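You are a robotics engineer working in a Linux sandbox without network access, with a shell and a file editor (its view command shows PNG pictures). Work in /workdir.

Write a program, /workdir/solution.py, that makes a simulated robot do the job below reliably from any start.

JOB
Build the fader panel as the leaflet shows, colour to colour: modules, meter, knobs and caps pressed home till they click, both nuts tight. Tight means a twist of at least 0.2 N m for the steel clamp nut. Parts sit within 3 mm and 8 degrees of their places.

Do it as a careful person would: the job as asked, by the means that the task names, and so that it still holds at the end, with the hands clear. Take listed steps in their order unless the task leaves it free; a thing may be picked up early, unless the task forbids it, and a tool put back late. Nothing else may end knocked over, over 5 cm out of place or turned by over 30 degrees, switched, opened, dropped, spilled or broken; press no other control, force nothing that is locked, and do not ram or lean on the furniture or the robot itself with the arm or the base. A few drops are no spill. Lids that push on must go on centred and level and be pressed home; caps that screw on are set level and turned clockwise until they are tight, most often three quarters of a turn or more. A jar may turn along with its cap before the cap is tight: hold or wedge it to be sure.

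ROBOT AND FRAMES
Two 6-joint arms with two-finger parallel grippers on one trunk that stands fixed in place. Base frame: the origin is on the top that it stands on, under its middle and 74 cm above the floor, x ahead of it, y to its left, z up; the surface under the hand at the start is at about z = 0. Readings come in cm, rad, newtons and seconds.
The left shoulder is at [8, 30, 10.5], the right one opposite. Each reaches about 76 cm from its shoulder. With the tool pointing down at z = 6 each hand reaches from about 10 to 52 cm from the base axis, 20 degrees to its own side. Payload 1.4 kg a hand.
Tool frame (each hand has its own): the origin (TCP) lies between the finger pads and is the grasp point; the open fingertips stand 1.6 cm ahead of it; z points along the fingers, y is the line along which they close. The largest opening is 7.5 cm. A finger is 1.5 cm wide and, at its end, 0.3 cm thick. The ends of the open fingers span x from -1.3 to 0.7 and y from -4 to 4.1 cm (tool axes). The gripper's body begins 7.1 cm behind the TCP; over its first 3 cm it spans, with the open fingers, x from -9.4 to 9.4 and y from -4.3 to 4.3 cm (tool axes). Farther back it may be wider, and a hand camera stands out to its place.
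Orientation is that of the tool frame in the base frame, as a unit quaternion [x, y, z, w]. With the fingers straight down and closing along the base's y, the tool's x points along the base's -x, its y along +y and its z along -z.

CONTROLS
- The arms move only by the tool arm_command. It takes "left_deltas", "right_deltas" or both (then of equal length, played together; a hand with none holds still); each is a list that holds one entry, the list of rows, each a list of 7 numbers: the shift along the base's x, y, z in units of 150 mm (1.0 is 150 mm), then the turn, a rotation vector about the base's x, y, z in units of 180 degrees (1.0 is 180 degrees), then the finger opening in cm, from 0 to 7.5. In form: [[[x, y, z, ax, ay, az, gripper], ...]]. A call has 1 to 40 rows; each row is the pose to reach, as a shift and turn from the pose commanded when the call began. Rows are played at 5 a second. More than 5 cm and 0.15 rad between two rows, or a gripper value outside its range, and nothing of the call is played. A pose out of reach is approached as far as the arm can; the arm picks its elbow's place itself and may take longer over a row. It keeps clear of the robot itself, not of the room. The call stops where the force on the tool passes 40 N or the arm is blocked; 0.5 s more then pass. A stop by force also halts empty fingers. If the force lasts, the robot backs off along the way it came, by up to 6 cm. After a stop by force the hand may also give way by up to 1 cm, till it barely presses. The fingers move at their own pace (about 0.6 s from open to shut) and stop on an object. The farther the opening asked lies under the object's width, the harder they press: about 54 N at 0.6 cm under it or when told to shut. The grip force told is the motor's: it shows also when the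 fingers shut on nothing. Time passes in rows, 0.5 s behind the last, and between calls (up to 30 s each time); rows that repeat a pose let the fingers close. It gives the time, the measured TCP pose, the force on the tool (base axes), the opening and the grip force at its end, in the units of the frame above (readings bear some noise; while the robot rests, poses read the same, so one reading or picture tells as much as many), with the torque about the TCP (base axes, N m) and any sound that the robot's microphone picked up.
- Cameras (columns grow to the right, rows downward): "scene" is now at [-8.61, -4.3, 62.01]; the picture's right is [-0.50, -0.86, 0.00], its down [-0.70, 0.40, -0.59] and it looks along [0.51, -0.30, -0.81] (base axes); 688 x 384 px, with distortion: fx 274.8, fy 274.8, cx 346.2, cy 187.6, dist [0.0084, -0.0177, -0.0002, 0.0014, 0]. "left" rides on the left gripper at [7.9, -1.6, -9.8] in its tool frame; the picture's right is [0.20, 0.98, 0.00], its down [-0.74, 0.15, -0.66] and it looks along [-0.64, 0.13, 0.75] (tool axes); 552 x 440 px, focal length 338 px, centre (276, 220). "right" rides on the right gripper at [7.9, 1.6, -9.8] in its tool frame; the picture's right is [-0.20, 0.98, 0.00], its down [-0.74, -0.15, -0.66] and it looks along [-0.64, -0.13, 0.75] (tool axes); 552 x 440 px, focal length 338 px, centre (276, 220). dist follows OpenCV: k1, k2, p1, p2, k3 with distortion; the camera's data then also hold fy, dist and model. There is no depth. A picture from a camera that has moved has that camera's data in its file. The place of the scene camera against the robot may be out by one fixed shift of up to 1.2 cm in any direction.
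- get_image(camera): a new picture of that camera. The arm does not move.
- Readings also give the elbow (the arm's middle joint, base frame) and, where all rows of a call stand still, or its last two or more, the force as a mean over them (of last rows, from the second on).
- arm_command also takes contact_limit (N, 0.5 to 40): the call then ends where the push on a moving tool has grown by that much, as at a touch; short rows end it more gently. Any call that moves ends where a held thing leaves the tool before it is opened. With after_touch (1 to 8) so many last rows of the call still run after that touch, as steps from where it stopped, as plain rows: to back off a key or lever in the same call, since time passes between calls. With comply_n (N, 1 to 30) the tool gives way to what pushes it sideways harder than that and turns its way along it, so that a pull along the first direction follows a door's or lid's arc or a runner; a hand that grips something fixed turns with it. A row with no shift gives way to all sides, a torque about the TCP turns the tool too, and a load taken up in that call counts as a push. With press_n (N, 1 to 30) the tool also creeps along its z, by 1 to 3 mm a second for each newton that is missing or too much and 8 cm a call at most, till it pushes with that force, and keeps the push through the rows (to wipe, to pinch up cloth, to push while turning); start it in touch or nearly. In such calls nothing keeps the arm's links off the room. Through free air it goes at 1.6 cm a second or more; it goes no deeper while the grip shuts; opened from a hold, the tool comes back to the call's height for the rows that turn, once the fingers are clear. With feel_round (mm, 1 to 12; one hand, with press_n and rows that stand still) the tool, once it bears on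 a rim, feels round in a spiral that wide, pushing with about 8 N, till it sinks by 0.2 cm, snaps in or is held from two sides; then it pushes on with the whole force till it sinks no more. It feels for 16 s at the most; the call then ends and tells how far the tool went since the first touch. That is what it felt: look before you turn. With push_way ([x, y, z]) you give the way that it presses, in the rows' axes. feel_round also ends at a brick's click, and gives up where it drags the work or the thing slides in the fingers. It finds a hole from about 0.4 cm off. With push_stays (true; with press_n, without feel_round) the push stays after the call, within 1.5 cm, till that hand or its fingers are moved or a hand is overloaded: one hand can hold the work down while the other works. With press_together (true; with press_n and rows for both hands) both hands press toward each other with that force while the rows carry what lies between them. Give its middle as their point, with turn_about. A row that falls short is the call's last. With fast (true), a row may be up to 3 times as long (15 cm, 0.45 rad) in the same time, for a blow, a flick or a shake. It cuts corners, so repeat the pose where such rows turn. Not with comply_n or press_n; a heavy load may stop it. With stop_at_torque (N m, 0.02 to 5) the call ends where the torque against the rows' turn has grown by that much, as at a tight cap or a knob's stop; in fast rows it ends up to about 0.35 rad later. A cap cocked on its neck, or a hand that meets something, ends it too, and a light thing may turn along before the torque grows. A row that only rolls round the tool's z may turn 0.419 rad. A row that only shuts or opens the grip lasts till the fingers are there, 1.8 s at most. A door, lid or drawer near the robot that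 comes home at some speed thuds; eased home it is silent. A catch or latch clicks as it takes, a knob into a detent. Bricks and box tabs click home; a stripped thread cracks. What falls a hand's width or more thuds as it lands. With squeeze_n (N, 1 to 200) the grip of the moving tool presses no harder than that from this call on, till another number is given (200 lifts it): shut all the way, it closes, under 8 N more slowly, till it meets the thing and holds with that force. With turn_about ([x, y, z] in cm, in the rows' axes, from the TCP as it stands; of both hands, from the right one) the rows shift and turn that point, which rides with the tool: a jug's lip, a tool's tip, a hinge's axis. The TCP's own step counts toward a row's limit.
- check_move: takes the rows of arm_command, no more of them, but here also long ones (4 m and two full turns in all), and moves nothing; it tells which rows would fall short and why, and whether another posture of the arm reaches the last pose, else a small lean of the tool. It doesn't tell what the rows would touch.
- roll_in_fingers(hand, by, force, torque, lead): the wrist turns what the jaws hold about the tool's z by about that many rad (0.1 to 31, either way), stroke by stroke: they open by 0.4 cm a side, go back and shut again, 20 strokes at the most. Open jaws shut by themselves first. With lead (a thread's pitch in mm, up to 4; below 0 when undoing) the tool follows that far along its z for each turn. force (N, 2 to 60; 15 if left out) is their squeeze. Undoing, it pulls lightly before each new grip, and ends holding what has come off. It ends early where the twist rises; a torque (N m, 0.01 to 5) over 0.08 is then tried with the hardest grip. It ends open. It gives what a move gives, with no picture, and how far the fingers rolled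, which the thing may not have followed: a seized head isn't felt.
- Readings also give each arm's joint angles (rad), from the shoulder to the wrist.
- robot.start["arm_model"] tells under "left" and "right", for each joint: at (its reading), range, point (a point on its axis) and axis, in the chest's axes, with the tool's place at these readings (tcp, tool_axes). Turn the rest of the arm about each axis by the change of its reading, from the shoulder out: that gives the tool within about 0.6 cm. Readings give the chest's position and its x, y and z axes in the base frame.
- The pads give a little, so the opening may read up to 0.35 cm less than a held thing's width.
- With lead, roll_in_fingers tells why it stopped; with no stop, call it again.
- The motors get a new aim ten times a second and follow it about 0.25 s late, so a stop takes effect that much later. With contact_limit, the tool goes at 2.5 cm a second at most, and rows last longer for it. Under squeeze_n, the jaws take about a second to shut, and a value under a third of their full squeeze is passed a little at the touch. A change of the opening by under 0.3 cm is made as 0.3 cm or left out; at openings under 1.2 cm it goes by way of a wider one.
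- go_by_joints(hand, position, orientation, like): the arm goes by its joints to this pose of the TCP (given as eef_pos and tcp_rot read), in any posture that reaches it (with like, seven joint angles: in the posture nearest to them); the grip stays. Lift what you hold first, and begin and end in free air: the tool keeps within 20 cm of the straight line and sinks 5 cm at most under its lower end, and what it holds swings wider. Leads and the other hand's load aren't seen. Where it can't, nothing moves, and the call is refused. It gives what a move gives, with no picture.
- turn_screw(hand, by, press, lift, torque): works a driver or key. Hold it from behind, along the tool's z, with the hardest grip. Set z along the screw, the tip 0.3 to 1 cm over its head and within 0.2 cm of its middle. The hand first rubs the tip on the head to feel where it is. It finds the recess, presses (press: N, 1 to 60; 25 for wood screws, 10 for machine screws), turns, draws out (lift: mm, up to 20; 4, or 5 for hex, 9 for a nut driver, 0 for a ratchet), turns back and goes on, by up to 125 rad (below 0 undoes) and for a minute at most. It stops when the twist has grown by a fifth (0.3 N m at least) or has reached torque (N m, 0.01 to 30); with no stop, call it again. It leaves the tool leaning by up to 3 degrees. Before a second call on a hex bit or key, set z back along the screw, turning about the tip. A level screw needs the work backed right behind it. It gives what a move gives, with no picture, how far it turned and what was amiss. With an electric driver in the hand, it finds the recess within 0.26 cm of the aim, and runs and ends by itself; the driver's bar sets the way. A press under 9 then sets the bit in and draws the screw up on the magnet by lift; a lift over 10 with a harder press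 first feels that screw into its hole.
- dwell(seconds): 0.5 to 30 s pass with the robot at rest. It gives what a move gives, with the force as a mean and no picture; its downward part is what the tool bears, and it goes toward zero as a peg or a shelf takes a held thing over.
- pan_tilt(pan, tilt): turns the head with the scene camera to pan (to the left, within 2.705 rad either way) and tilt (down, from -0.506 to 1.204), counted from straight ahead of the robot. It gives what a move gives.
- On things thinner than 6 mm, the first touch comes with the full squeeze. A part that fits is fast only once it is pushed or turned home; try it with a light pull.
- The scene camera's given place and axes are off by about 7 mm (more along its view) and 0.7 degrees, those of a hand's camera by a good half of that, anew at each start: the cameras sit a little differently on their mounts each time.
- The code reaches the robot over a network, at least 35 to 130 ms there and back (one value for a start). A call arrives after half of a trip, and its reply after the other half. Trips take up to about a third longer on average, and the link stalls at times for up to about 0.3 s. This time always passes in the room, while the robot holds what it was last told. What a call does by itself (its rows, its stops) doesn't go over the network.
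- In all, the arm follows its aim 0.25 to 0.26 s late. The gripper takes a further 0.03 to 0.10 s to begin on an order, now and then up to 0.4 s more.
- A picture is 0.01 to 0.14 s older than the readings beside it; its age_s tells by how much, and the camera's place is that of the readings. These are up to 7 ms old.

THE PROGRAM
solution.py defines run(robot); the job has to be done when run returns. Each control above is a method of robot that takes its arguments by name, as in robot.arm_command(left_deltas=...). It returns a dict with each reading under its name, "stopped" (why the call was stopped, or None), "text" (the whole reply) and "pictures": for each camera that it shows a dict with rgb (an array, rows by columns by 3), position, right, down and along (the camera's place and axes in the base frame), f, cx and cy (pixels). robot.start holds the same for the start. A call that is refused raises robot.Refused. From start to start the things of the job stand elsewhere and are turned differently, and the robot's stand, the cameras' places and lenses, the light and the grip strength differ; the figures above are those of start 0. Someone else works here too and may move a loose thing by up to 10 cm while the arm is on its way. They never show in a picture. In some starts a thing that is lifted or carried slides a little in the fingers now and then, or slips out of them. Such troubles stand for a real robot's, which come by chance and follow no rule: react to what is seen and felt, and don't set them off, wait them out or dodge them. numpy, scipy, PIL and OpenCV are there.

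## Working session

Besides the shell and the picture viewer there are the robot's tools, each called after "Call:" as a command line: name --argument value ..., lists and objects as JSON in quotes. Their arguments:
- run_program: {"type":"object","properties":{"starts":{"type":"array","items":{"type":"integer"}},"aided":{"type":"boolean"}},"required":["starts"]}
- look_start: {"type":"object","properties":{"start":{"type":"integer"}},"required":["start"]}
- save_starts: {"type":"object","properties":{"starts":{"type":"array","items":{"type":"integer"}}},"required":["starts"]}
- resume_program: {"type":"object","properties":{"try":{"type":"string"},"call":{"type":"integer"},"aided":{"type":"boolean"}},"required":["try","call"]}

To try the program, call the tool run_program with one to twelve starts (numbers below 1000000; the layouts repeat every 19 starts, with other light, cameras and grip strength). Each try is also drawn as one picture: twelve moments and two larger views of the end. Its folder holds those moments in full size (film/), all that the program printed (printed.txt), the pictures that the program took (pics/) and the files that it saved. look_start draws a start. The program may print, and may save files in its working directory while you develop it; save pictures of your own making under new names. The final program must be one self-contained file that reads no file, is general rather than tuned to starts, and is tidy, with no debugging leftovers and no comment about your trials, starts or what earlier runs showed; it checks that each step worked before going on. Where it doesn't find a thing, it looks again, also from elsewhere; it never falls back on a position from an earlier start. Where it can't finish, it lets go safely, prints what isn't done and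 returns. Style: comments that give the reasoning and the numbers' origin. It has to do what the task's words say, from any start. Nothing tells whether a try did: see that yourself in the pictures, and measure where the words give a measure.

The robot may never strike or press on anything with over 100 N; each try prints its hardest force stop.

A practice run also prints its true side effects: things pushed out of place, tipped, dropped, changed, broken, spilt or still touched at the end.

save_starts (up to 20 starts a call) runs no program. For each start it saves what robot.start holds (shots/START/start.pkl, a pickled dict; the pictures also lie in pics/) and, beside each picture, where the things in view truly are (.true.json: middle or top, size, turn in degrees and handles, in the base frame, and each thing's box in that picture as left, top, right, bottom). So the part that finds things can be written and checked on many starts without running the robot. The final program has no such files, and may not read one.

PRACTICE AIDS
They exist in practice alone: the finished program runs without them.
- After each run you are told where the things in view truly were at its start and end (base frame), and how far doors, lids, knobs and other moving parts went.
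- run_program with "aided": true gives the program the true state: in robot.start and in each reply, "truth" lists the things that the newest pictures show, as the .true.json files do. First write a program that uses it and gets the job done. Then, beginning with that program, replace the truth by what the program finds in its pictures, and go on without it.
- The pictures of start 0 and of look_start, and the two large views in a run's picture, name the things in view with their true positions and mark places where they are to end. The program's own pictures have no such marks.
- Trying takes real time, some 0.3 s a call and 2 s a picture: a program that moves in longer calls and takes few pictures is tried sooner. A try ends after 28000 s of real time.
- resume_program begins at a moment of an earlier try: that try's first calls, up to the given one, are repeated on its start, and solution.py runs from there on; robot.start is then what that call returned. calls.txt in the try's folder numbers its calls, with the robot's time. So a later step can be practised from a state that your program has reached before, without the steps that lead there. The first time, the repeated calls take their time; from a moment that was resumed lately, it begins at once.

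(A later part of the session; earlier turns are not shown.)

```bash
cd /workdir && cat src/f_find.py
```

```text
from e_space import *

# ---------------------------------------------------------------------------
# Finding the parts in pictures.
# ---------------------------------------------------------------------------

# Hue as (log R/G, log B/G) less that of the grey table, measured on the parts.
HUES = {"red": (0.93, -0.05), "yellow": (0.21, -1.09), "green": (-0.61, -0.43), "blue": (-0.39, 0.55)}
BOARD_HUE = np.array([-0.17, 0.22])
# The share of each hue that other things have too: the board's wooden edge and its blue top.
DULL = {"red": 0.15, "yellow": 0.3, "green": 0.1, "blue": 0.4}
BLOCKS = 1.8  # the bar is laid out on two little blocks
LEVELS = (0.0, MAT, BLOCKS, DECK, PANEL)  # on which things come to lie


class Thing:
    """A part and where it is. doubt (about 0 to 1) tells how badly pictures and model agreed."""

    def __init__(self, kind, colour, T, flat=True):
        self.kind, self.colour, self.pose, self.flat = kind, colour, T, flat
        self.level = min(LEVELS, key=lambda z: abs(z - apply(T, kind.corners)[:, 2].min()))
        self.shape = kind.shapes[colour]
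        self.doubt, self.seated = 0.0, False
        self.views = []

    def __str__(self):
        return f"{self.colour} {self.kind.name}" if self.colour else self.kind.name

    @property
    def middle(self):
        return apply(self.pose, self.kind.middle)

    @property
    def solids(self):
        return [solid.moved(self.pose) for solid in self.shape.solids]

    def copy(self):
        other = Thing(self.kind, self.colour, self.pose, self.flat)
        other.level = self.level
        return other

    def rested(self):
        """The pose without the little tilt and lift that a fit leaves."""
        up, T = self.pose[2, :3], self.pose
        if self.flat and (self.kind.small or self.upright):
            exact = np.eye(3)[np.argmax(np.abs(up))] * np.sign(up)
            if self.kind.turns == 24 and abs(up[2]) < 0.7:
                exact = unit(up * (1, 1, 0))
            R = T[:3, :3] @ rotation(np.cross(exact, up))
            T = pose(self.middle - R @ self.kind.middle, R)
        lift = apply(T, self.kind.corners)[:, 2].min() - self.level
        return shifted(T, -lift * EZ) if self.kind.small or abs(lift) < 0.35 else T

    @property
    def upright(self):
        return self.pose[2, 2] > 0.9

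    def parallax(self, *views):
        """The angle between two views of it, or 0 unless both are from near by."""
        sights = [view.camera[:3, 3] - self.middle for view in views]
        return angle_between(*sights) * (np.linalg.norm(sights, axis=1).max() < 28)

    @property
    def sure(self):
        """Which way a lying cap points shows only when it is seen from two sides."""
        if self.kind not in CAPS or self.upright and self.flat and self.doubt < 0.25:
            return True
        return any(self.parallax(a, b) > 0.7 for a, b in itertools.combinations(self.views, 2))


def chroma(rgb):
    logs = np.log(rgb + 4)
    return logs[..., ::2] - logs[..., 1:2]


def tint(picture, colour, window=np.s_[:, :]):
    """For each pixel, from 0 for the background to 1 for the colour of a part."""
    hue = np.array(HUES[colour], np.float32)
    c = (chroma(picture.soft[window]) - picture.cast.astype(np.float32)) / (hue @ hue)
    along, across = c @ hue, np.abs(c @ (hue[::-1] * np.float32((1, -1))))
    return np.clip((np.minimum(along, 3 * (along - 2 * across)) - DULL[colour]) / (0.85 - DULL[colour]), 0, 1)


def blobs(mask, least, most=np.inf):
    """(centre, area, outline) in pixels of the mask's patches, their holes filled."""
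    found = []
    for contour in cv2.findContours(mask.astype(np.uint8), cv2.RETR_CCOMP, cv2.CHAIN_APPROX_SIMPLE)[0]:
        area = -cv2.contourArea(contour, oriented=True)
        if area >= 0 and least <= area + 2 * np.sqrt(area) + 1 <= most:
            hull = cv2.convexHull(contour)
            m = cv2.moments(hull)
            centre = np.array([m["m10"], m["m01"]]) / m["m00"] if m["m00"] else hull[:, 0].mean(axis=0)
            found.append((centre, area + 2 * np.sqrt(area) + 1, hull[:, 0].astype(float)))
    return found


def spots(picture, sign, least, most):
    """Middles of compact patches of least to most cm2, lighter (sign 1) or darker than all round them."""
    grey, found = picture.soft.mean(axis=2), []
    for level in np.geomspace(max(8, grey.min()), grey.max(), 18)[1:-1]:
        for centre, area, hull in blobs(sign * grey > sign * level, 3 + 25 * least, 1000 * most):
            size = area * (np.linalg.norm(picture.on_level(centre, 2) - picture.camera[:3, 3]) / picture.focal[0]) ** 2
            if least < size < most and np.ptp(hull, axis=0).max() < 2.2 * np.sqrt(area):
                found.append(centre)
    # A true spot stands out at more than one level.
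    kept = []
    for centre in found:
        near = [c for c in found if np.abs(c - centre).max() < 3]
        if len(near) > 1 and not any(np.abs(c - centre).max() < 4 for c in kept):
            kept.append(np.mean(near, axis=0))
    return kept


def agreement(picture, shape, poses):
    """A quick, rough measure of how well each of many poses puts the shape on edges."""
    some = np.flatnonzero(shape.face1.any(axis=1))
    some = some[np.unique(np.linspace(0, len(some) - 1, 150).astype(int))]
    T = inverse(picture.camera) @ poses
    R = T[:, :3, :3].transpose(0, 2, 1)
    point = shape.point[some] @ R + T[:, None, :3, 3]
    seen = np.minimum((shape.face1[some] @ R * point).sum(2), (shape.face2[some] @ R * point).sum(2)) < 0
    uv = picture.project(point)
    u, v = np.moveaxis(unit(picture.project(point + 0.01 * shape.along[some] @ R) - uv), 2, 0)
    cos, sin = np.moveaxis(picture.sample(uv, picture.edge_field), 2, 0)
    weight = seen * picture.inside(uv) * shape.weight[some]
    return (weight * (cos * (v * v - u * u) - sin * 2 * u * v - 0.2)).sum(1)


def misfit(picture, thing, T):
    """The area (cm2) in which the picture's colour belies that the thing is at T."""
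    centre = apply(T, thing.kind.mark)
    scale = apply(inverse(picture.camera), centre)[2] / picture.focal[0]
    low = np.maximum(picture.pixel(centre) - 1.9 / scale, 0).astype(int)
    high = np.maximum(picture.pixel(centre) + 1.9 / scale, low + 2).astype(int)
    window = np.s_[low[1]:high[1], low[0]:high[0]]
    seen, light = tint(picture, thing.colour, window), picture.soft[window].max(axis=2)
    if seen.size == 0 or seen.max() < 0.5:
        return 3.0
    eye = apply(inverse(T), picture.camera[:3, 3])[2]
    coats = sorted(thing.shape.paint, key=lambda coat: -abs(coat[0][:, 2].mean() - eye))
    canvas = np.zeros((3 * seen.shape[0], 3 * seen.shape[1]), np.uint8)
    for corners, coat in coats:
        hull = cv2.convexHull(np.rint((picture.pixel(apply(T, corners)) - low) * 48 + 16).astype(np.int32))
        cv2.fillConvexPoly(canvas, hull, 255 * (coat == thing.colour), cv2.LINE_8, 4)
    drawn = cv2.GaussianBlur(cv2.resize(canvas, seen.shape[::-1], interpolation=cv2.INTER_AREA) / 255, (0, 0), 1.1)
    # A face in shadow may lose its colour, and blur spreads the white of a mark.
    lit = np.clip(light / np.percentile(light[seen >= 0.5], 85), 0.3, 1) ** 2
    wrong = np.maximum(seen - drawn - 0.3, 0) + lit * np.maximum(drawn - cv2.dilate(seen, None) - 0.2, 0)
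    return float(wrong.sum() * scale ** 2 / 0.7)


def patches(picture, colour, known=()):
    """Blobs of a colour, less those of the known (corners, colour) pairs."""
    mask = (tint(picture, colour) > 0.5).astype(np.uint8)
    margin = 0.35 * np.array(list(itertools.product((-1, 1), repeat=3)))
    for corners, coat in known:
        local = apply(inverse(picture.camera), (corners[:, None] + margin).reshape(-1, 3))
        if coat == colour and local[:, 2].min() > 2:
            cv2.fillConvexPoly(mask, cv2.convexHull(picture.project(local).astype(np.int32)), 0)
    # The white line across a fader cap must not cut its blob in two.
    size = 2 * int(0.17 * picture.focal[0] / picture.camera[2, 3]) + 5
    mask = cv2.morphologyEx(cv2.morphologyEx(mask, cv2.MORPH_OPEN, np.ones((2, 2))), cv2.MORPH_CLOSE,
                            cv2.getStructuringElement(cv2.MORPH_ELLIPSE, (size, size)))
    return blobs(mask, 15)


def find_console(picture):
    """The console's pose from a picture of the scene camera, or None. Any blob may be one of its colour tabs."""
    picture.cast = np.median(chroma(picture.soft[picture.height // 3::4, ::4]), axis=(0, 1))
    turns, guesses = turned(np.eye(3), 120), []
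    for colour in COLOURS:
        for centre, _, _ in blobs(tint(picture, colour) > 0.4, 12, 400):
            poses = pose(picture.on_level(centre, DECK) - turns @ (-9.4, BAY_Y[colour], DECK), turns)
            score = agreement(picture, CONSOLE, poses)
            guesses.append((score.max(), poses[np.argmax(score)]))
    back, fits = inverse(picture.camera), []
    for _, T in sorted(guesses, key=lambda guess: -guess[0])[:6]:
        fits.append(Fit(picture, CONSOLE, back @ T, spread(back @ T, 0.7, np.array([0.7, 0.7, 2.5]) * DEG)))
    best = max(fits, key=lambda fit: fit.support * (fit.count > 100), default=None)
    if best is None or best.support < 0.4:
        return None
    T = picture.camera @ best.T
    return flat_pose(*picture.on_level(picture.pixel(apply(T, DECK * EZ)), DECK)[:2], 0, yaw_of(T))


class Bench:
    """The table with all that is known to be on it."""

    GRID = np.array([(x, y, 0) for x in np.arange(-33, 24, 2.5) for y in np.arange(-50, 52, 2.5)], float)
    AROUND = np.array([(0, 0, 0), EX, EY, -EX, -EY])
    TUMBLED = Rotation.random(700, random_state=0).as_matrix()

    def __init__(self, console):
        self.console, self.room = console, room_solids(console)
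        self.frame = CONSOLE.moved(console)
        self.things, self.leads, self.casts = [], [], {}
        self.built = CONSOLE  # with the parts that are home, in the console's frame
        self.blocks = []  # the space in which the bar's blocks stand
        self.last_seen = {}
        cells = apply(console, self.GRID)
        cells[:, 2] = self.ground(cells) + 1
        self.cells = cells[np.all([s.clearance(cells) > 0.5 for s in self.room[2:] + self.frame.solids], axis=0)]

    def solids(self, but=None):
        return self.frame.solids + [s for t in self.things if t is not but for s in t.solids]

    def seat(self, thing, T):
        """Notes that a thing is home, or with None that it isn't after all."""
        self.things = [t for t in self.things if t is not thing] + [thing] * (T is not None)
        thing.pose, thing.seated, thing.views = T, T is not None, []
        self.rebuild()

    def rebuild(self):
        # A nut's height is what has to be measured, so it only counts as hiding things.
        shapes = [(t.kind, t.shape.moved(inverse(self.console) @ t.pose)) for t in self.things if t.seated]
        self.built = Shape.joined([CONSOLE] + [shape for kind, shape in shapes if kind is not NUT])
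        self.built.solids += [solid for kind, shape in shapes if kind is NUT for solid in shape.solids]

    def ground(self, points):
        """The height of table or board under points."""
        x, y, _ = np.moveaxis(apply(inverse(self.console), points), -1, 0)
        return MAT * ((x > BOARD[0]) & (x < BOARD[1]) & (y > BOARD[2]) & (y < BOARD[3]))

    def levels(self, picture, pixel, height):
        """The surfaces on which a thing may lie if this pixel shows a point that far above it."""
        found = [z for z in (0.0, MAT) if z in self.ground(picture.on_level(pixel, z + height) + 0.8 * self.AROUND)]
        for z in (DECK, PANEL):
            x, y, _ = apply(inverse(self.console), picture.on_level(pixel, z + height))
            if abs(x) < 10.5 and abs(y + 3) < 14.5:
                found.append(z)
        return found

    def balance(self, picture):
        """Takes the picture's colour cast from the bare table and board."""
        points = apply(self.console, self.GRID)
        points[:, 2] = self.ground(points)
        points = points[picture.shows(points + 0.3 * EZ, self.room[2:] + self.solids())]
        if len(points) > 12:
            hues = chroma(picture.sample(picture.pixel(points)[None])[0])
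            self.casts[picture.name] = np.median(hues - np.outer(points[:, 2] / MAT, BOARD_HUE), axis=0)
        picture.cast = self.casts.get(picture.name, np.zeros(2))

    def screens(self, picture, but=None):
        """The known solids, in the camera's frame."""
        back = inverse(picture.camera)
        return [solid.moved(back) for solid in self.room[1:2] + self.solids(but)]

    def judge(self, picture, thing, screens, shift=0.3, twist=8 * DEG):
        """Fits a thing to a picture, which sets its pose and doubt; False if too little of it is in view."""
        back, sight = inverse(picture.camera), thing.middle - picture.camera[:3, 3]
        distance, tilt = np.linalg.norm(sight), (0.5 if thing.flat else 12) * DEG
        height = max(0.12 if thing.flat else 0.2, 0.006 * distance)
        covariance = spread(back @ pose(thing.middle), (shift, shift, height), (tilt, tilt, twist))
        fit = Fit(picture, thing.shape, back @ thing.rested(), covariance, screens)
        if fit.count < max(15, 0.35 * len(Edges(picture, thing.shape, fit.T, anywhere=True))):
            return False
        thing.pose, thing.fit = thing.kind.plain(picture.camera @ fit.T), fit
        # Of two that fit alike, the more usual way of lying is to win.
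        rarity = 0.2 if not thing.flat else 0 if thing.upright else 0.06 if thing.pose[2, 2] > -0.5 else 0.18
        thing.doubt = 1 - fit.support + 0.01 * fit.strain ** 2 + rarity
        if thing.kind in CAPS:
            thing.doubt += misfit(picture, thing, thing.pose) - 0.4 * (1 - fit.support)
        if distance > 22:
            # From afar, the level that it lies on tells more about its distance than its size does.
            sunk = thing.pose[2, 3] - thing.rested()[2, 3]
            thing.pose = shifted(thing.pose, -sight * sunk / min(sight[2], -0.3 * distance))
        if thing.kind.small and thing.level <= MAT:
            thing.doubt += min(0.3, 0.5 * self.absurdity(thing))
        return True

    def absurdity(self, thing):
        """By how much (cm), beyond the usual error, a small part is in the board or lacks its support."""
        board = self.room[1]
        if thing.level == MAT:
            beyond = board.clearance(thing.middle * (1, 1, 0))
            return max(0.0, beyond - 0.2) + 0.3 * (not thing.flat)
        gap_ = board.clearance(apply(thing.pose, thing.shape.point)).min()
        return max(0.0, -gap_ - 0.2) + max(0.0, gap_ - 0.4) * (not thing.flat)

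    def identify(self, picture, pixel, kinds, colour, screens):
        """Things, the likeliest first, whose mark the pixel may show: upright, lying or leaning."""
        found = []
        for stage, enough in enumerate((0.22, 0.3, 0)):
            for kind in kinds:
                steps = 48 if kind.small else 180
                groups = ([turned(np.eye(3), 1 if kind.turns == 24 else steps)],
                          [turned(R, steps) for R in kind.rests[1:]], [self.TUMBLED] * kind.small)[stage]
                for turns in groups:
                    for T in self.guesses(picture, pixel, kind, colour, turns, 1 + (stage > 0)):
                        thing = Thing(kind, colour, T, flat=stage < 2)
                        if self.judge(picture, thing, screens, 0.2, (5 if kind.small else 2) * DEG):
                            found.append(thing)
            found.sort(key=lambda t: t.doubt)
            if found and found[0].doubt < enough:
                break
        return found

    def guesses(self, picture, pixel, kind, colour, turns, count):
        """The best few poses with one of these rotations, on each surface that may be meant."""
        heights = -((kind.corners - kind.mark) @ turns[:, 2].T).min(axis=0)
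        # A blob's middle is not quite the mark.
        jitter = np.r_[[(0, 0, 0)], 0.3 * turned(np.eye(3), 6)[:, 0]][:7 if len(turns) < 100 else 1]
        for level in [BLOCKS] * (kind is BAR) + self.levels(picture, pixel, heights.mean()):
            origins = picture.on_level(pixel, level + heights) - turns @ kind.mark
            poses = pose(origins + jitter[:, None], turns).reshape(-1, 4, 4)
            score = agreement(picture, kind.shapes[colour], poses)
            for _ in range(count):
                if score.max() > -np.inf:
                    best = poses[np.argmax(score)]
                    score[poses[:, :3, 2] @ best[:3, 2] > 0.8] = -np.inf
                    yield best

    # -- Keeping track --------------------------------------------------------

    def all_of(self, kind, colour=None):
        return sorted((t for t in self.things if t.kind is kind and t.colour == colour), key=lambda t: t.doubt)

    def forget(self, thing):
        self.things.remove(thing)
        self.last_seen[thing.kind, thing.colour] = thing.middle

    def loose(self):
        return [thing for thing in self.things if not thing.seated]

    def clear_view(self, picture, points, but=None, far=48):
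        """Whether points on the table are near and in plain sight."""
        return (np.linalg.norm(points[0] - picture.camera[:3, 3]) < far
                and picture.shows(points, self.room[1:] + self.solids(but)).all())

    def notice(self, picture):
        """Brings what is known up to date with a picture."""
        self.balance(picture)
        self.leads = [lead for lead in self.leads if not self.clear_view(picture, lead[0] + 1.5 * self.AROUND, far=25)]
        for thing in [t for t in self.things if not t.seated and t.kind not in CAPS]:
            self.check(picture, thing)
        for colour in COLOURS:
            if not self.all_of(MODULE, colour):
                self.seek(picture, [centre for centre, _, _ in patches(picture, colour, self.frame.paint)], MODULE, colour)
        if not self.all_of(METER):
            self.seek(picture, spots(picture, 1, 8, 35), METER)
        enough = self.all_of(BAR) and sum(nut.doubt < 0.25 for nut in self.all_of(NUT)) >= 2
        dots = [] if enough else spots(picture, -1, 0.08, 0.6)
        if not self.all_of(BAR):
            self.seek(picture, dots, BAR)
        for colour in COLOURS:
            self.notice_caps(picture, colour)
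        self.seek(picture, dots, NUT)
        # Two things can't be in one place. A cap's colour is better proof than a nut's edges.
        kept = []
        for thing in sorted(self.things, key=lambda t: (t.kind.small, t.kind is NUT, picture not in t.views, t.doubt)):
            if thing.seated or not any(np.linalg.norm(thing.middle - t.middle) < (1.9 if thing.kind is NUT else 1.15)
                                       or min(s.clearance(thing.middle) for s in t.solids) < 0 for t in kept):
                kept.append(thing)
        self.things = kept

    def check(self, picture, thing):
        """Follows a known thing, or forgets it if the picture shows that it is gone."""
        core = apply(thing.pose, (thing.kind.middle + thing.kind.mark) / 2)
        if np.linalg.norm(core - picture.camera[:3, 3]) > 42 or not picture.inside(picture.pixel(core), -60):
            return
        trial = thing.copy()
        if self.judge(picture, trial, self.screens(picture, thing), 0.35, (8 if thing.kind.small else 1.5) * DEG):
            if trial.doubt < 0.4:
                thing.pose, thing.doubt, thing.fit = trial.pose, trial.doubt, trial.fit
                thing.views = [picture]
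            elif (thing.kind.small or trial.doubt > thing.kind.limit + 0.1) and self.clear_view(picture, core[None] + EZ, thing):
                self.forget(thing)

    def seek(self, picture, pixels, kind, colour=None):
        """Adds the things of a kind whose mark is at one of the pixels."""
        for pixel in pixels:
            point = picture.on_level(pixel, kind.mark[2])
            if not self.clear_view(picture, point[None] + 0.3 * EZ):
                continue
            found = self.identify(picture, pixel, [kind], colour, self.screens(picture))
            if not found or found[0].doubt > kind.limit + 0.1:
                continue
            thing = found[0]
            near = np.linalg.norm(point - picture.camera[:3, 3]) < 25
            if thing.doubt > (kind.limit - 0.07 if near else 0.33):
                self.leads += [(thing.middle, colour or kind)] * (not near)
                continue
            thing.views = [picture]
            self.things.append(thing)
            if kind is BAR and thing.level == BLOCKS and not self.blocks:
                self.blocks = [box_solid((-1.3, -11, -BLOCKS), (1.3, 11, -0.1)).moved(thing.rested())]
            if kind is not NUT:
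                # Its markings may have been taken for small parts before.
                self.things = [t for t in self.things if t.seated or not t.kind.small or not t.views
                               or t.views[0].shows(t.middle[None], thing.solids)[0]]
                return

    def notice_caps(self, picture, colour):
        known = self.frame.paint + [(apply(t.pose, corners), coat) for t in self.things
                                    if t.seated or t.kind is MODULE for corners, coat in t.shape.paint]
        loose = [t for t in self.things if t.kind in CAPS and t.colour == colour and not t.seated]
        for centre, area, outline in patches(picture, colour, known):
            point = picture.on_level(centre, 1.5)
            scale = apply(inverse(picture.camera), point)[2] / picture.focal[0]
            old = next((t for t in loose if np.linalg.norm(picture.pixel(t.middle) - centre) * scale < 1.3), None)
            if old:
                loose.remove(old)
            if not 0.3 < area * scale ** 2 < 16 or not picture.shows(point[None], self.room[2:], 0.3)[0]:
                continue
            rim = picture.on_level(outline + 3 * unit(outline - centre), 2.5)
            # To tell what it is takes all of its outline; to follow it, most of that will do.
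            whole = picture.shows(rim, self.room[2:]).mean() > (0.65 if old else 0.99) and scale * picture.focal[0] < 45
            if not (whole and self.weigh(picture, centre, colour, old)) and not old and scale * picture.focal[0] < 60:
                self.leads.append((point, colour))
        for thing in loose:
            if self.clear_view(picture, thing.middle + 0.7 * EZ + 0.8 * self.AROUND, thing, 40):
                self.forget(thing)

    def weigh(self, picture, pixel, colour, old):
        """Decides what cap a blob is, by this picture and the earlier ones of it."""
        screens = self.screens(picture, old)
        found, views = [], [picture]
        if old:
            trial = old.copy()
            if self.judge(picture, trial, screens, 0.35):
                found = [trial]
                if np.linalg.norm(trial.middle - old.middle) < 1.0:
                    views += sorted(old.views, key=lambda view: -old.parallax(view, picture))[:2]
        if not (found and old.sure and found[0].doubt < 0.25):
            found = sorted(found + self.identify(picture, pixel, CAPS, colour, screens), key=lambda t: t.doubt)[:5]
            for thing in found:
                doubts, weights = [thing.doubt], [np.linalg.norm(thing.middle - picture.camera[:3, 3]) ** -2]
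                for view in views[1:]:
                    trial = thing.copy()
                    doubts.append(min(0.8, trial.doubt) if self.judge(view, trial, self.screens(view, old)) else 0.5)
                    weights.append(np.linalg.norm(thing.middle - view.camera[:3, 3]) ** -2)
                thing.doubt = np.average(doubts, weights=weights)
        best = min(found, key=lambda t: t.doubt, default=None)
        if best is None or best.doubt > best.kind.limit:
            return False
        if old:
            old.__dict__.update(best.__dict__)
        else:
            self.things.append(best)
        (old or best).views = views
        return True
```

```bash
cd /workdir && cat src/g_grasp.py src/i_hands.py
```

```text
from f_find import *

# ---------------------------------------------------------------------------
# Which arm takes a part, how, and where it goes next.
# Costs are in rough units of risk: 1 is a noticeably worse grip or posture.
# ---------------------------------------------------------------------------

PITCHES = np.arange(-36, 37, 6) * DEG  # beyond this the gripper's body comes down on the table
CANTS = np.array([0, 12, -12, 24, -24]) * DEG  # beyond this the upper finger misses even a knob
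RELEASE = 0.9  # how much wider than a part the fingers open to let go of it
LOOK = 4.0  # from this far behind the grip, the fingers no longer hide the part


class Move:
    """An arm takes a thing from the tool pose pick, with the fingers that far open.

    It comes from the readings hover along down. held is the thing's pose once the pads have squared it.
    """

    def __init__(self, arm, pick, held, hover, down, width, opening, cost):
        self.arm, self.pick, self.held, self.hover, self.down = arm, pick, held, hover, down
        self.width, self.opening, self.cost, self.direct = width, opening, cost, True


def strain(arm, poses, rise):
    """The cost of coming near the joints' ends at these poses or that far above them; infinite beyond reach."""
    leeway = np.minimum(*(arm.chain.leeway(arm.model.rough_readings(T)) for T in (poses, shifted(poses, rise * EZ))))
    return np.where(leeway > 0.045, 6 * np.maximum(0.2 - leeway, 0), np.inf)


def cheapest(costs, most):
    """The indices of the lowest finite costs, in their order."""
    order = np.argsort(costs, axis=None)[:most]
    return zip(*np.unravel_index(order[np.isfinite(costs.flat[order])], costs.shape))


def fallen(thing, T, level):
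    """A part as it comes to lie when it is let go at T: on the face that is lowest."""
    kind, up = thing.kind, T[2, :3]
    R = T[:3, :3] @ rotation(unit(np.cross(np.eye(3)[np.argmax(np.abs(up))] * np.sign(up), up))
                             * np.arccos(min(1.0, np.abs(up).max())))
    T = pose(apply(T, kind.middle) - R @ kind.middle, R)
    return Thing(kind, thing.colour, shifted(T, (level - apply(T, kind.corners)[:, 2].min()) * EZ))


class Picks:
    """The tool poses from which the fingers can take a thing as it lies.

    The hand may pitch about the line along which it closes. With a cant it also leans along
    that line, away from the robot's own body, and tips a small part as it closes.
    """

    def __init__(self, thing, obstacles, failed=(), cants=(0,)):
        self.thing, self.obstacles = thing, obstacles
        self.failed = [move for move in failed if np.linalg.norm(move.pick[:3, 3] - thing.middle) < 3]
        self.fitting = {}
        self.own = None if thing.kind.small else Obstacles(thing.solids)
        kind, T = thing.kind, thing.pose
        corners = apply(T, kind.corners)
        pitch, aside, short = (v.ravel() for v in np.meshgrid(PITCHES, (0, 0.35, -0.35), (0, 0.3, 0.7)))
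        poses, grabs, costs, self.ways = [np.zeros((0, 4, 4))], [np.zeros((0, 4, 4))], [[]], []
        for (point, axis, width), side, cant in itertools.product(kind.grips, (1, -1), cants):
            middle, y = apply(T, point), side * T[:3, :3] @ axis
            if abs(y[2]) > (0.1 if kind.turns == 24 and axis[2] == 0 else 0.3 if cant else 0.6):
                continue
            # The fingertips' lower corner stays 0.25 cm above the thing's underside.
            depth = ((corners - middle) @ unit(y * y[2] - EZ)).max() - 0.25
            depth = min(kind.bite, depth - (width / 2 + 0.7) * abs(np.sin(cant))) - short
            tipping = pose(middle, rotation(cant * unit(np.cross(y, EZ)))) @ pose(-middle)
            y = tipping[:3, :3] @ y
            down = unit(y * y[2] - EZ)
            z = np.outer(np.cos(pitch), down) + np.outer(np.sin(pitch), np.cross(y, down))
            R = np.stack([np.cross(y, z), np.broadcast_to(y, z.shape), z], axis=-1)
            bite = (depth - np.maximum(*((x - aside) * -np.sin(pitch) for x in (0.73, -0.54)))) / np.cos(pitch)
            held_at = np.c_[aside, 0 * aside, TIP - bite]
            enough = bite > -0.3
            poses.append(pose(middle - (R @ held_at[..., None])[..., 0], R)[enough])
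            grabs.append(inverse(tipping @ T) @ poses[-1])  # the tool in the thing's frame
            costs.append((2 * np.abs(aside) + 2 * short + 3 * np.maximum(0.3 - bite, 0) + 3 * abs(y[2]) + 2 * abs(cant)
                          + 0.3 * (axis is not kind.grips[0][1] and kind.turns < 4) + 0.3 * abs(point[1]))[enough])
            self.ways += [(down, width)] * enough.sum()
        self.poses, self.grabs, self.costs = (np.concatenate(part) for part in (poses, grabs, costs))

    def turn_to(self, T):
        """0 for the poses that are turned like T, up to 2 for those that are turned right round."""
        return np.abs(3 - np.einsum("nij,ij->n", self.poses[:, :3, :3], T[:3, :3])) / 2

    def cost_for(self, arm):
        cost = self.costs + strain(arm, self.poses, 2.0)
        some = np.isfinite(cost)
        if some.any():
            room = guard_room(arm.chain, arm.model.rough_readings(self.poses[some]), 3.0)
            # The command leads the tool by some millimetres, and the guard is known to a few more.
            cost[some] += np.where(room > 0, 0.4 * np.maximum(2.5 - room, 0) + 5 * np.maximum(1.2 - room, 0), np.inf)
        # A plan should stay the same when it is made anew on the way, but not when it has failed.
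        return cost + 0.25 * np.sqrt(self.turn_to(arm.tool)) + sum(
            1.2 * np.exp(-self.turn_to(move.pick) / 0.08) for move in self.failed if move.arm is arm)

    def fit(self, i):
        """(opening, added cost) with which the fingers get round the thing, or None."""
        if i not in self.fitting:
            T, self.fitting[i] = self.poses[i], None
            for spare, margin, cost in ((1.6, 0.4, 0), (1.1, 0.2, 0.4), (0.7, 0.05, 1.2)):
                opening = min(OPEN, self.ways[i][1] + spare)
                if self.obstacles.admit(T, opening, margin) and (not self.own or self.own.admit(T, opening, 0)):
                    self.fitting[i] = opening, cost
                    break
        return self.fitting[i]

    def move(self, arm, i, cost):
        """The move for one of the poses, if the arm gets there."""
        T, (down, width), fit = self.poses[i], self.ways[i], self.fit(i)
        q = fit and arm.reaches(T, 0.03)
        if q is None or self.obstacles.room(arm, q, fit[0]) <= 0:
            return None
        options = []
        # Near the robot's own body there is more room along the fingers than straight above.
        for way in (down, T[:3, 2]):
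            hover = arm.reaches(shifted(T, -LOOK * way), 0.03)
            hover = raised(arm, q, LOOK, -way) if hover is None else hover
            options.append((min(self.obstacles.room(arm, hover, fit[0]), 1.5), hover, way))
        room, hover, down = max(options, key=lambda option: option[0])
        if room < 0.3 or hover is q:
            return None
        return Move(arm, T, T @ inverse(self.grabs[i]), hover, down, width, fit[0], cost + fit[1] + 1.5 - room)


class Planner:
    def __init__(self, bench, arms):
        self.bench, self.arms, self.failed = bench, arms, []

    def obstacles(self, but=None):
        return Obstacles(self.bench.room + self.bench.blocks + self.bench.solids(but))

    @staticmethod
    def home_costs(arm, kind, grabs, home):
        """For each grab (the tool in the part's frame) and each of the part's like turns: tool pose and cost."""
        places = home @ kind.spins @ grabs[:, None]
        lean = np.arccos(np.clip(-grabs[:, 2, 2], -1, 1))
        cost = np.where(lean < 27 * DEG, (lean / (14 * DEG)) ** 2, np.inf)
        cost = np.repeat(cost[:, None], kind.turns, axis=1)
        some = np.isfinite(cost[:, 0])
        cost[some] += strain(arm, places[some], kind.brim - kind.seat + 0.6)
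        return places, cost

    def way_home(self, arm, home):
        """The pose at home in which the held thing is best put in, or None."""
        thing = arm.load.thing
        places, costs = self.home_costs(arm, thing.kind, inverse(arm.load.hold)[None], home)
        obstacles = self.obstacles()
        for _, k in cheapest(costs, 24):
            if obstacles.admit(shifted(places[0, k], 0.15 * EZ), arm.opening + RELEASE, 0.1):
                return home @ thing.kind.spins[k]
        return None

    def direct(self, picks, home):
        """The best move that takes a thing straight home, or None."""
        kind, best = picks.thing.kind, None
        for arm in self.arms:
            first = picks.cost_for(arm)
            some = np.flatnonzero(np.isfinite(first))
            places, costs = self.home_costs(arm, kind, picks.grabs[some], home)
            costs += first[some, None]
            for i, in cheapest(costs.min(axis=1), 200):
                if best and costs[i].min() >= best.cost:
                    break
                width = picks.ways[some[i]][1]
                cost = picks.fit(some[i]) and next((costs[i, k] for k, in cheapest(costs[i], 8)
                                                    if picks.obstacles.admit(places[i, k], width + RELEASE, 0.15)), None)
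                move = cost is not None and picks.move(arm, some[i], cost)
                if move and (not best or move.cost < best.cost):
                    best = move
        return best

    @staticmethod
    def set_down_costs(kind, grabs):
        """For each grab and each pitch of the tool: the cost of letting go of the part like that."""
        ups = np.array([tool_pose(np.zeros(3), 0, pitch)[2, :3] for pitch in PITCHES])
        tilt = np.arccos(np.clip(grabs[:, 2, :3] @ ups.T, -1, 1))
        # Up to 33 degrees a part falls upright; with more it is only a step on the way.
        askew = np.abs(tilt - np.pi / 2 * np.rint(tilt / (np.pi / 2)))
        return (np.where(askew < 33 * DEG, (askew / (18 * DEG)) ** 2, np.inf) + (PITCHES / (30 * DEG)) ** 2
                + 8 * np.rint(tilt / (np.pi / 2)))

    def spots(self, thing, home, obstacles):
        """Free places on board and table, and the cost of each: they should be handy for the arm nearest home."""
        points = apply(self.bench.console, self.bench.GRID[self.bench.GRID[:, 0] > -22])
        points[:, 2] = self.bench.ground(points)
        level = np.ptp(self.bench.ground(points[:, None] + 2.5 * self.bench.AROUND), axis=1) == 0
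        room = np.min([solid.clearance(points + 0.4 * EZ) for solid in obstacles.solids[2:]], axis=0)
        radius = min((np.linalg.norm((points - arm.chain.foot)[:, :2], axis=1) for arm in self.arms),
                     key=lambda r: r[np.argmin(np.linalg.norm(points - home[:3, 3], axis=1))])
        cost = (0.1 * np.maximum(np.abs(radius - 31) - 5, 0) + 0.4 * np.maximum(6 - room, 0)
                + 0.01 * np.linalg.norm(points - thing.middle, axis=1))
        free = level & (room > 3.5)
        return points[free], cost[free]

    def set_down(self, arm, thing, grab, width, home):
        """(cost, tool pose) for laying a held thing down where it can be taken better; None if there is no place."""
        kind, obstacles = thing.kind, self.obstacles(thing)
        spots, spot_costs = self.spots(thing, home, obstacles)
        pitch_costs = self.set_down_costs(kind, grab[None])[0]
        tools, costs = [], []
        for j, in cheapest(pitch_costs, 3):
            R = turned(tool_pose(np.zeros(3), 0, PITCHES[j])[:3, :3], 18)
            middle = R @ apply(inverse(grab), kind.middle)
            middle[:, 2] = (apply(inverse(grab), kind.corners) @ R[0, 2]).min()
            tools.append(pose(spots[:, None] - middle, R))
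            costs.append(pitch_costs[j] + spot_costs[:, None] + strain(arm, tools[-1], 2.0)
                         + np.where(guard_room(arm.chain, arm.model.rough_readings(tools[-1]).reshape(-1, 6), 4.0) > 3,
                                    0, np.inf).reshape(len(spots), -1))
        if not costs:
            return None
        # A little chance keeps the candidates from being all alike.
        tools, costs = np.array(tools), np.array(costs)
        others, found, trials = Obstacles(obstacles.solids[2:]), [], 0
        for index in cheapest(costs + np.random.default_rng(0).random(costs.shape), 1500):
            T = tools[index] @ inverse(grab)
            points = apply(T, kind.points)
            if (np.ptp(self.bench.ground(points)) > 0 or others.clearance(points) < 1.2
                    or not obstacles.admit(shifted(tools[index], 0.1 * EZ), width + RELEASE, 0.5)):
                continue
            lying = fallen(thing, T, spots[index[1], 2])
            onward = self.direct(Picks(lying, obstacles), home) if lying.upright else None
            found.append((costs[index] + (onward.cost if onward else 8 + spot_costs[index[1]]), tools[index]))
            trials += 4 if onward or not lying.upright else 1
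            if trials >= 24:
                break
        return min(found, key=lambda f: f[0], default=None)

    def plan(self, thing, home):
        """The best move with a thing: straight home, or else to a place from where it gets there."""
        body = [np.zeros(3)] + [arm.chain.foot for arm in self.arms]
        cramped = thing.kind.small and np.linalg.norm((body - thing.middle)[:, :2], axis=1).min() < 13
        picks = Picks(thing, self.obstacles(thing), self.failed, CANTS if cramped else (0,))
        best = self.direct(picks, home)
        for arm in self.arms:
            later = self.set_down_costs(thing.kind, picks.grabs).min(axis=1, initial=np.inf)
            first, tried = picks.cost_for(arm) + 3.5, []  # a second handling has its own risk
            for i, in cheapest(first + later, 400):
                if len(tried) == 3 or best and first[i] + later[i] >= best.cost:
                    break
                if any(np.abs(picks.poses[i, :3, :3] - R).max() < 0.08 for R in tried):
                    continue
                move = picks.move(arm, i, first[i])
                if move:
                    tried.append(move.pick[:3, :3])
                    rest = self.set_down(arm, thing, picks.grabs[i], move.width, home)
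                    move.cost, move.direct = move.cost + (rest[0] if rest else np.inf), False
                    if rest and (not best or move.cost < best.cost):
                        best = move
        return best
from h_look import *

# ---------------------------------------------------------------------------
# Taking parts and laying them down.
# ---------------------------------------------------------------------------


class Hands(Scout):
    HOVER = 3.0  # the hand leaves straight upward by this much

    def __init__(self, robot):
        super().__init__(robot)
        self.farther = {}  # for each hand and kind, the corrections of the parts that went home

    def approach(self, kind, colour, home):
        """Brings a hand over a part, until the look from there confirms the plan."""
        arm, picture, second_looks = None, None, 0
        for attempt in range(9):
            thing = self.find(kind, colour)
            move = self.planner.plan(thing, home)
            say(' plan', thing, thing.middle, round(np.degrees(np.arccos(np.clip(thing.pose[2, 2], -1, 1)))), round(thing.doubt, 2), thing.sure, move and (move.arm.hand, move.direct, round(move.cost, 1), round(np.degrees(np.arccos(-move.pick[2, 2]))), move.opening))  # DEV
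            fresh = picture in thing.views[:1]
            if move is None or fresh and not thing.sure and second_looks < 2:
                arm, picture, second_looks = None, self.inspect(thing.middle, thing.views), second_looks + 1
                continue
            shift, twist = np.linalg.norm(gap(move.arm.tool, move.arm.model.tool(move.hover)).reshape(2, 3), axis=1)
            there = arm is move.arm and shift < 1.5 and twist < 0.35
            if there and fresh:
                return thing, move
            if there:
                self.planner.failed.append(move)
                arm = None
                continue
            # If each look changes the plan, the same arm's last one has to do.
            settled = fresh and arm is move.arm and attempt >= 5
            arm = move.arm
            try:
                self.travel(arm, move.hover, move.opening)
            except Trouble:
                self.planner.failed += [move, move]
                raise
            if settled:
                return thing, move
            picture = self.study(arm)
        raise Trouble(f"no sure way to take the {thing}")

    def take(self, kind, colour, home):
        thing, move = self.approach(kind, colour, home)
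        arm = move.arm
        arm.grip = move.opening
        self.glide(arm, shifted(move.pick, -2.0 * move.down), move.pick)
        arm.settle(move.pick, (0.15, 0.15, 0.1), 1.5 * DEG, tries=3)
        say(' at pick', gap(move.pick, arm.tool)[:3], arm.force)  # DEV
        self.bench.forget(thing)
        if np.linalg.norm(gap(move.pick, arm.tool)[:3]) < 0.5:
            hold = inverse(arm.tool) @ move.held
            arm.set_grip(0, squeeze_n=200)
            say(' gripped', arm.opening, move.width)  # DEV
            # The pads give by about a millimetre.
            if abs(arm.opening - move.width + 0.08) < 0.3:
                arm.load = Load(thing, hold, move, np.median(self.farther.get((arm.hand, kind), [0.0])))
                self.rise(arm, self.HOVER, -move.down)
                self.watch(arm)
                return arm
        self.let_go(arm, move.opening, -move.down)
        self.planner.failed.append(move)
        self.bench.leads.append((thing.middle, colour or kind))
        raise Trouble(f"the fingers didn't get the {thing} as planned")

    def watch(self, arm, pressing=False):
        """A look that has to show the load in the fingers."""
        self.verify(arm)
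        picture = self.look(arm, pressing)
        if not picture.shows_load:
            raise Trouble(f"the {arm.load.thing} isn't seen in the fingers")
        return picture

    def let_go(self, arm, opening, way=EZ):
        arm.load = None
        arm.relax()
        arm.set_grip(opening)
        self.rise(arm, self.HOVER, way)

    def lay_down(self, arm, home):
        """Lays the load on a free place, turned as far upright as the hand can."""
        load = arm.load
        for _ in range(4):
            found = self.planner.set_down(arm, load.thing, inverse(load.hold), load.width, home)
            if found is None:
                break
            T = found[1] @ load.hold
            self.travel(arm, raised(arm, arm.model.readings(found[1]), self.HOVER))
            self.study(arm)
            moved = np.linalg.norm(gap(T, found[1] @ load.hold).reshape(2, 3), axis=1) > (0.4, 0.1)
            points = apply(T, load.thing.kind.points)
            if not moved.any() and Obstacles(self.bench.solids()).clearance(points) > 0.8:
                say(' lay down at', apply(T, load.thing.kind.middle), round(np.degrees(np.arccos(np.clip(T[2, 2], -1, 1)))), round(found[0], 1))  # DEV
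                return self.release_at(arm, T @ inverse(load.hold), self.bench.ground(points).max())
        self.put_back(arm)

    def put_back(self, arm):
        """Returns the load to where it was taken from."""
        load, move = arm.load, arm.load.origin
        self.travel(arm, move.hover)
        sunk = load.thing.level - apply(move.pick, load.points)[:, 2].min()
        say(' put back', sunk)  # DEV
        self.release_at(arm, shifted(move.pick, max(sunk, 0) * EZ), load.thing.level, -move.down)

    def release_at(self, arm, goal, level, way=EZ):
        load = arm.load
        T = goal @ load.hold
        # Commanded 2 mm too deep, the soft arm sets it down with about 2 N.
        self.glide(arm, shifted(goal, 1.5 * way), shifted(goal, -0.2 * EZ), free=False)
        self.let_go(arm, load.width + RELEASE + 0.6, way)
        self.bench.things.append(fallen(load.thing, T, level))
        self.study(arm)

    def free_hands(self, home):
        """After trouble: gets whatever is held safely out of the fingers."""
        for arm in self.arms:
            for way in (lambda: self.lay_down(arm, home), lambda: self.put_back(arm), lambda: self.put_back(arm)):
                if arm.load:
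                    try:
                        way()
                    except Trouble as trouble:
                        say('TROUBLE in freeing', trouble)  # DEV
                        continue
```

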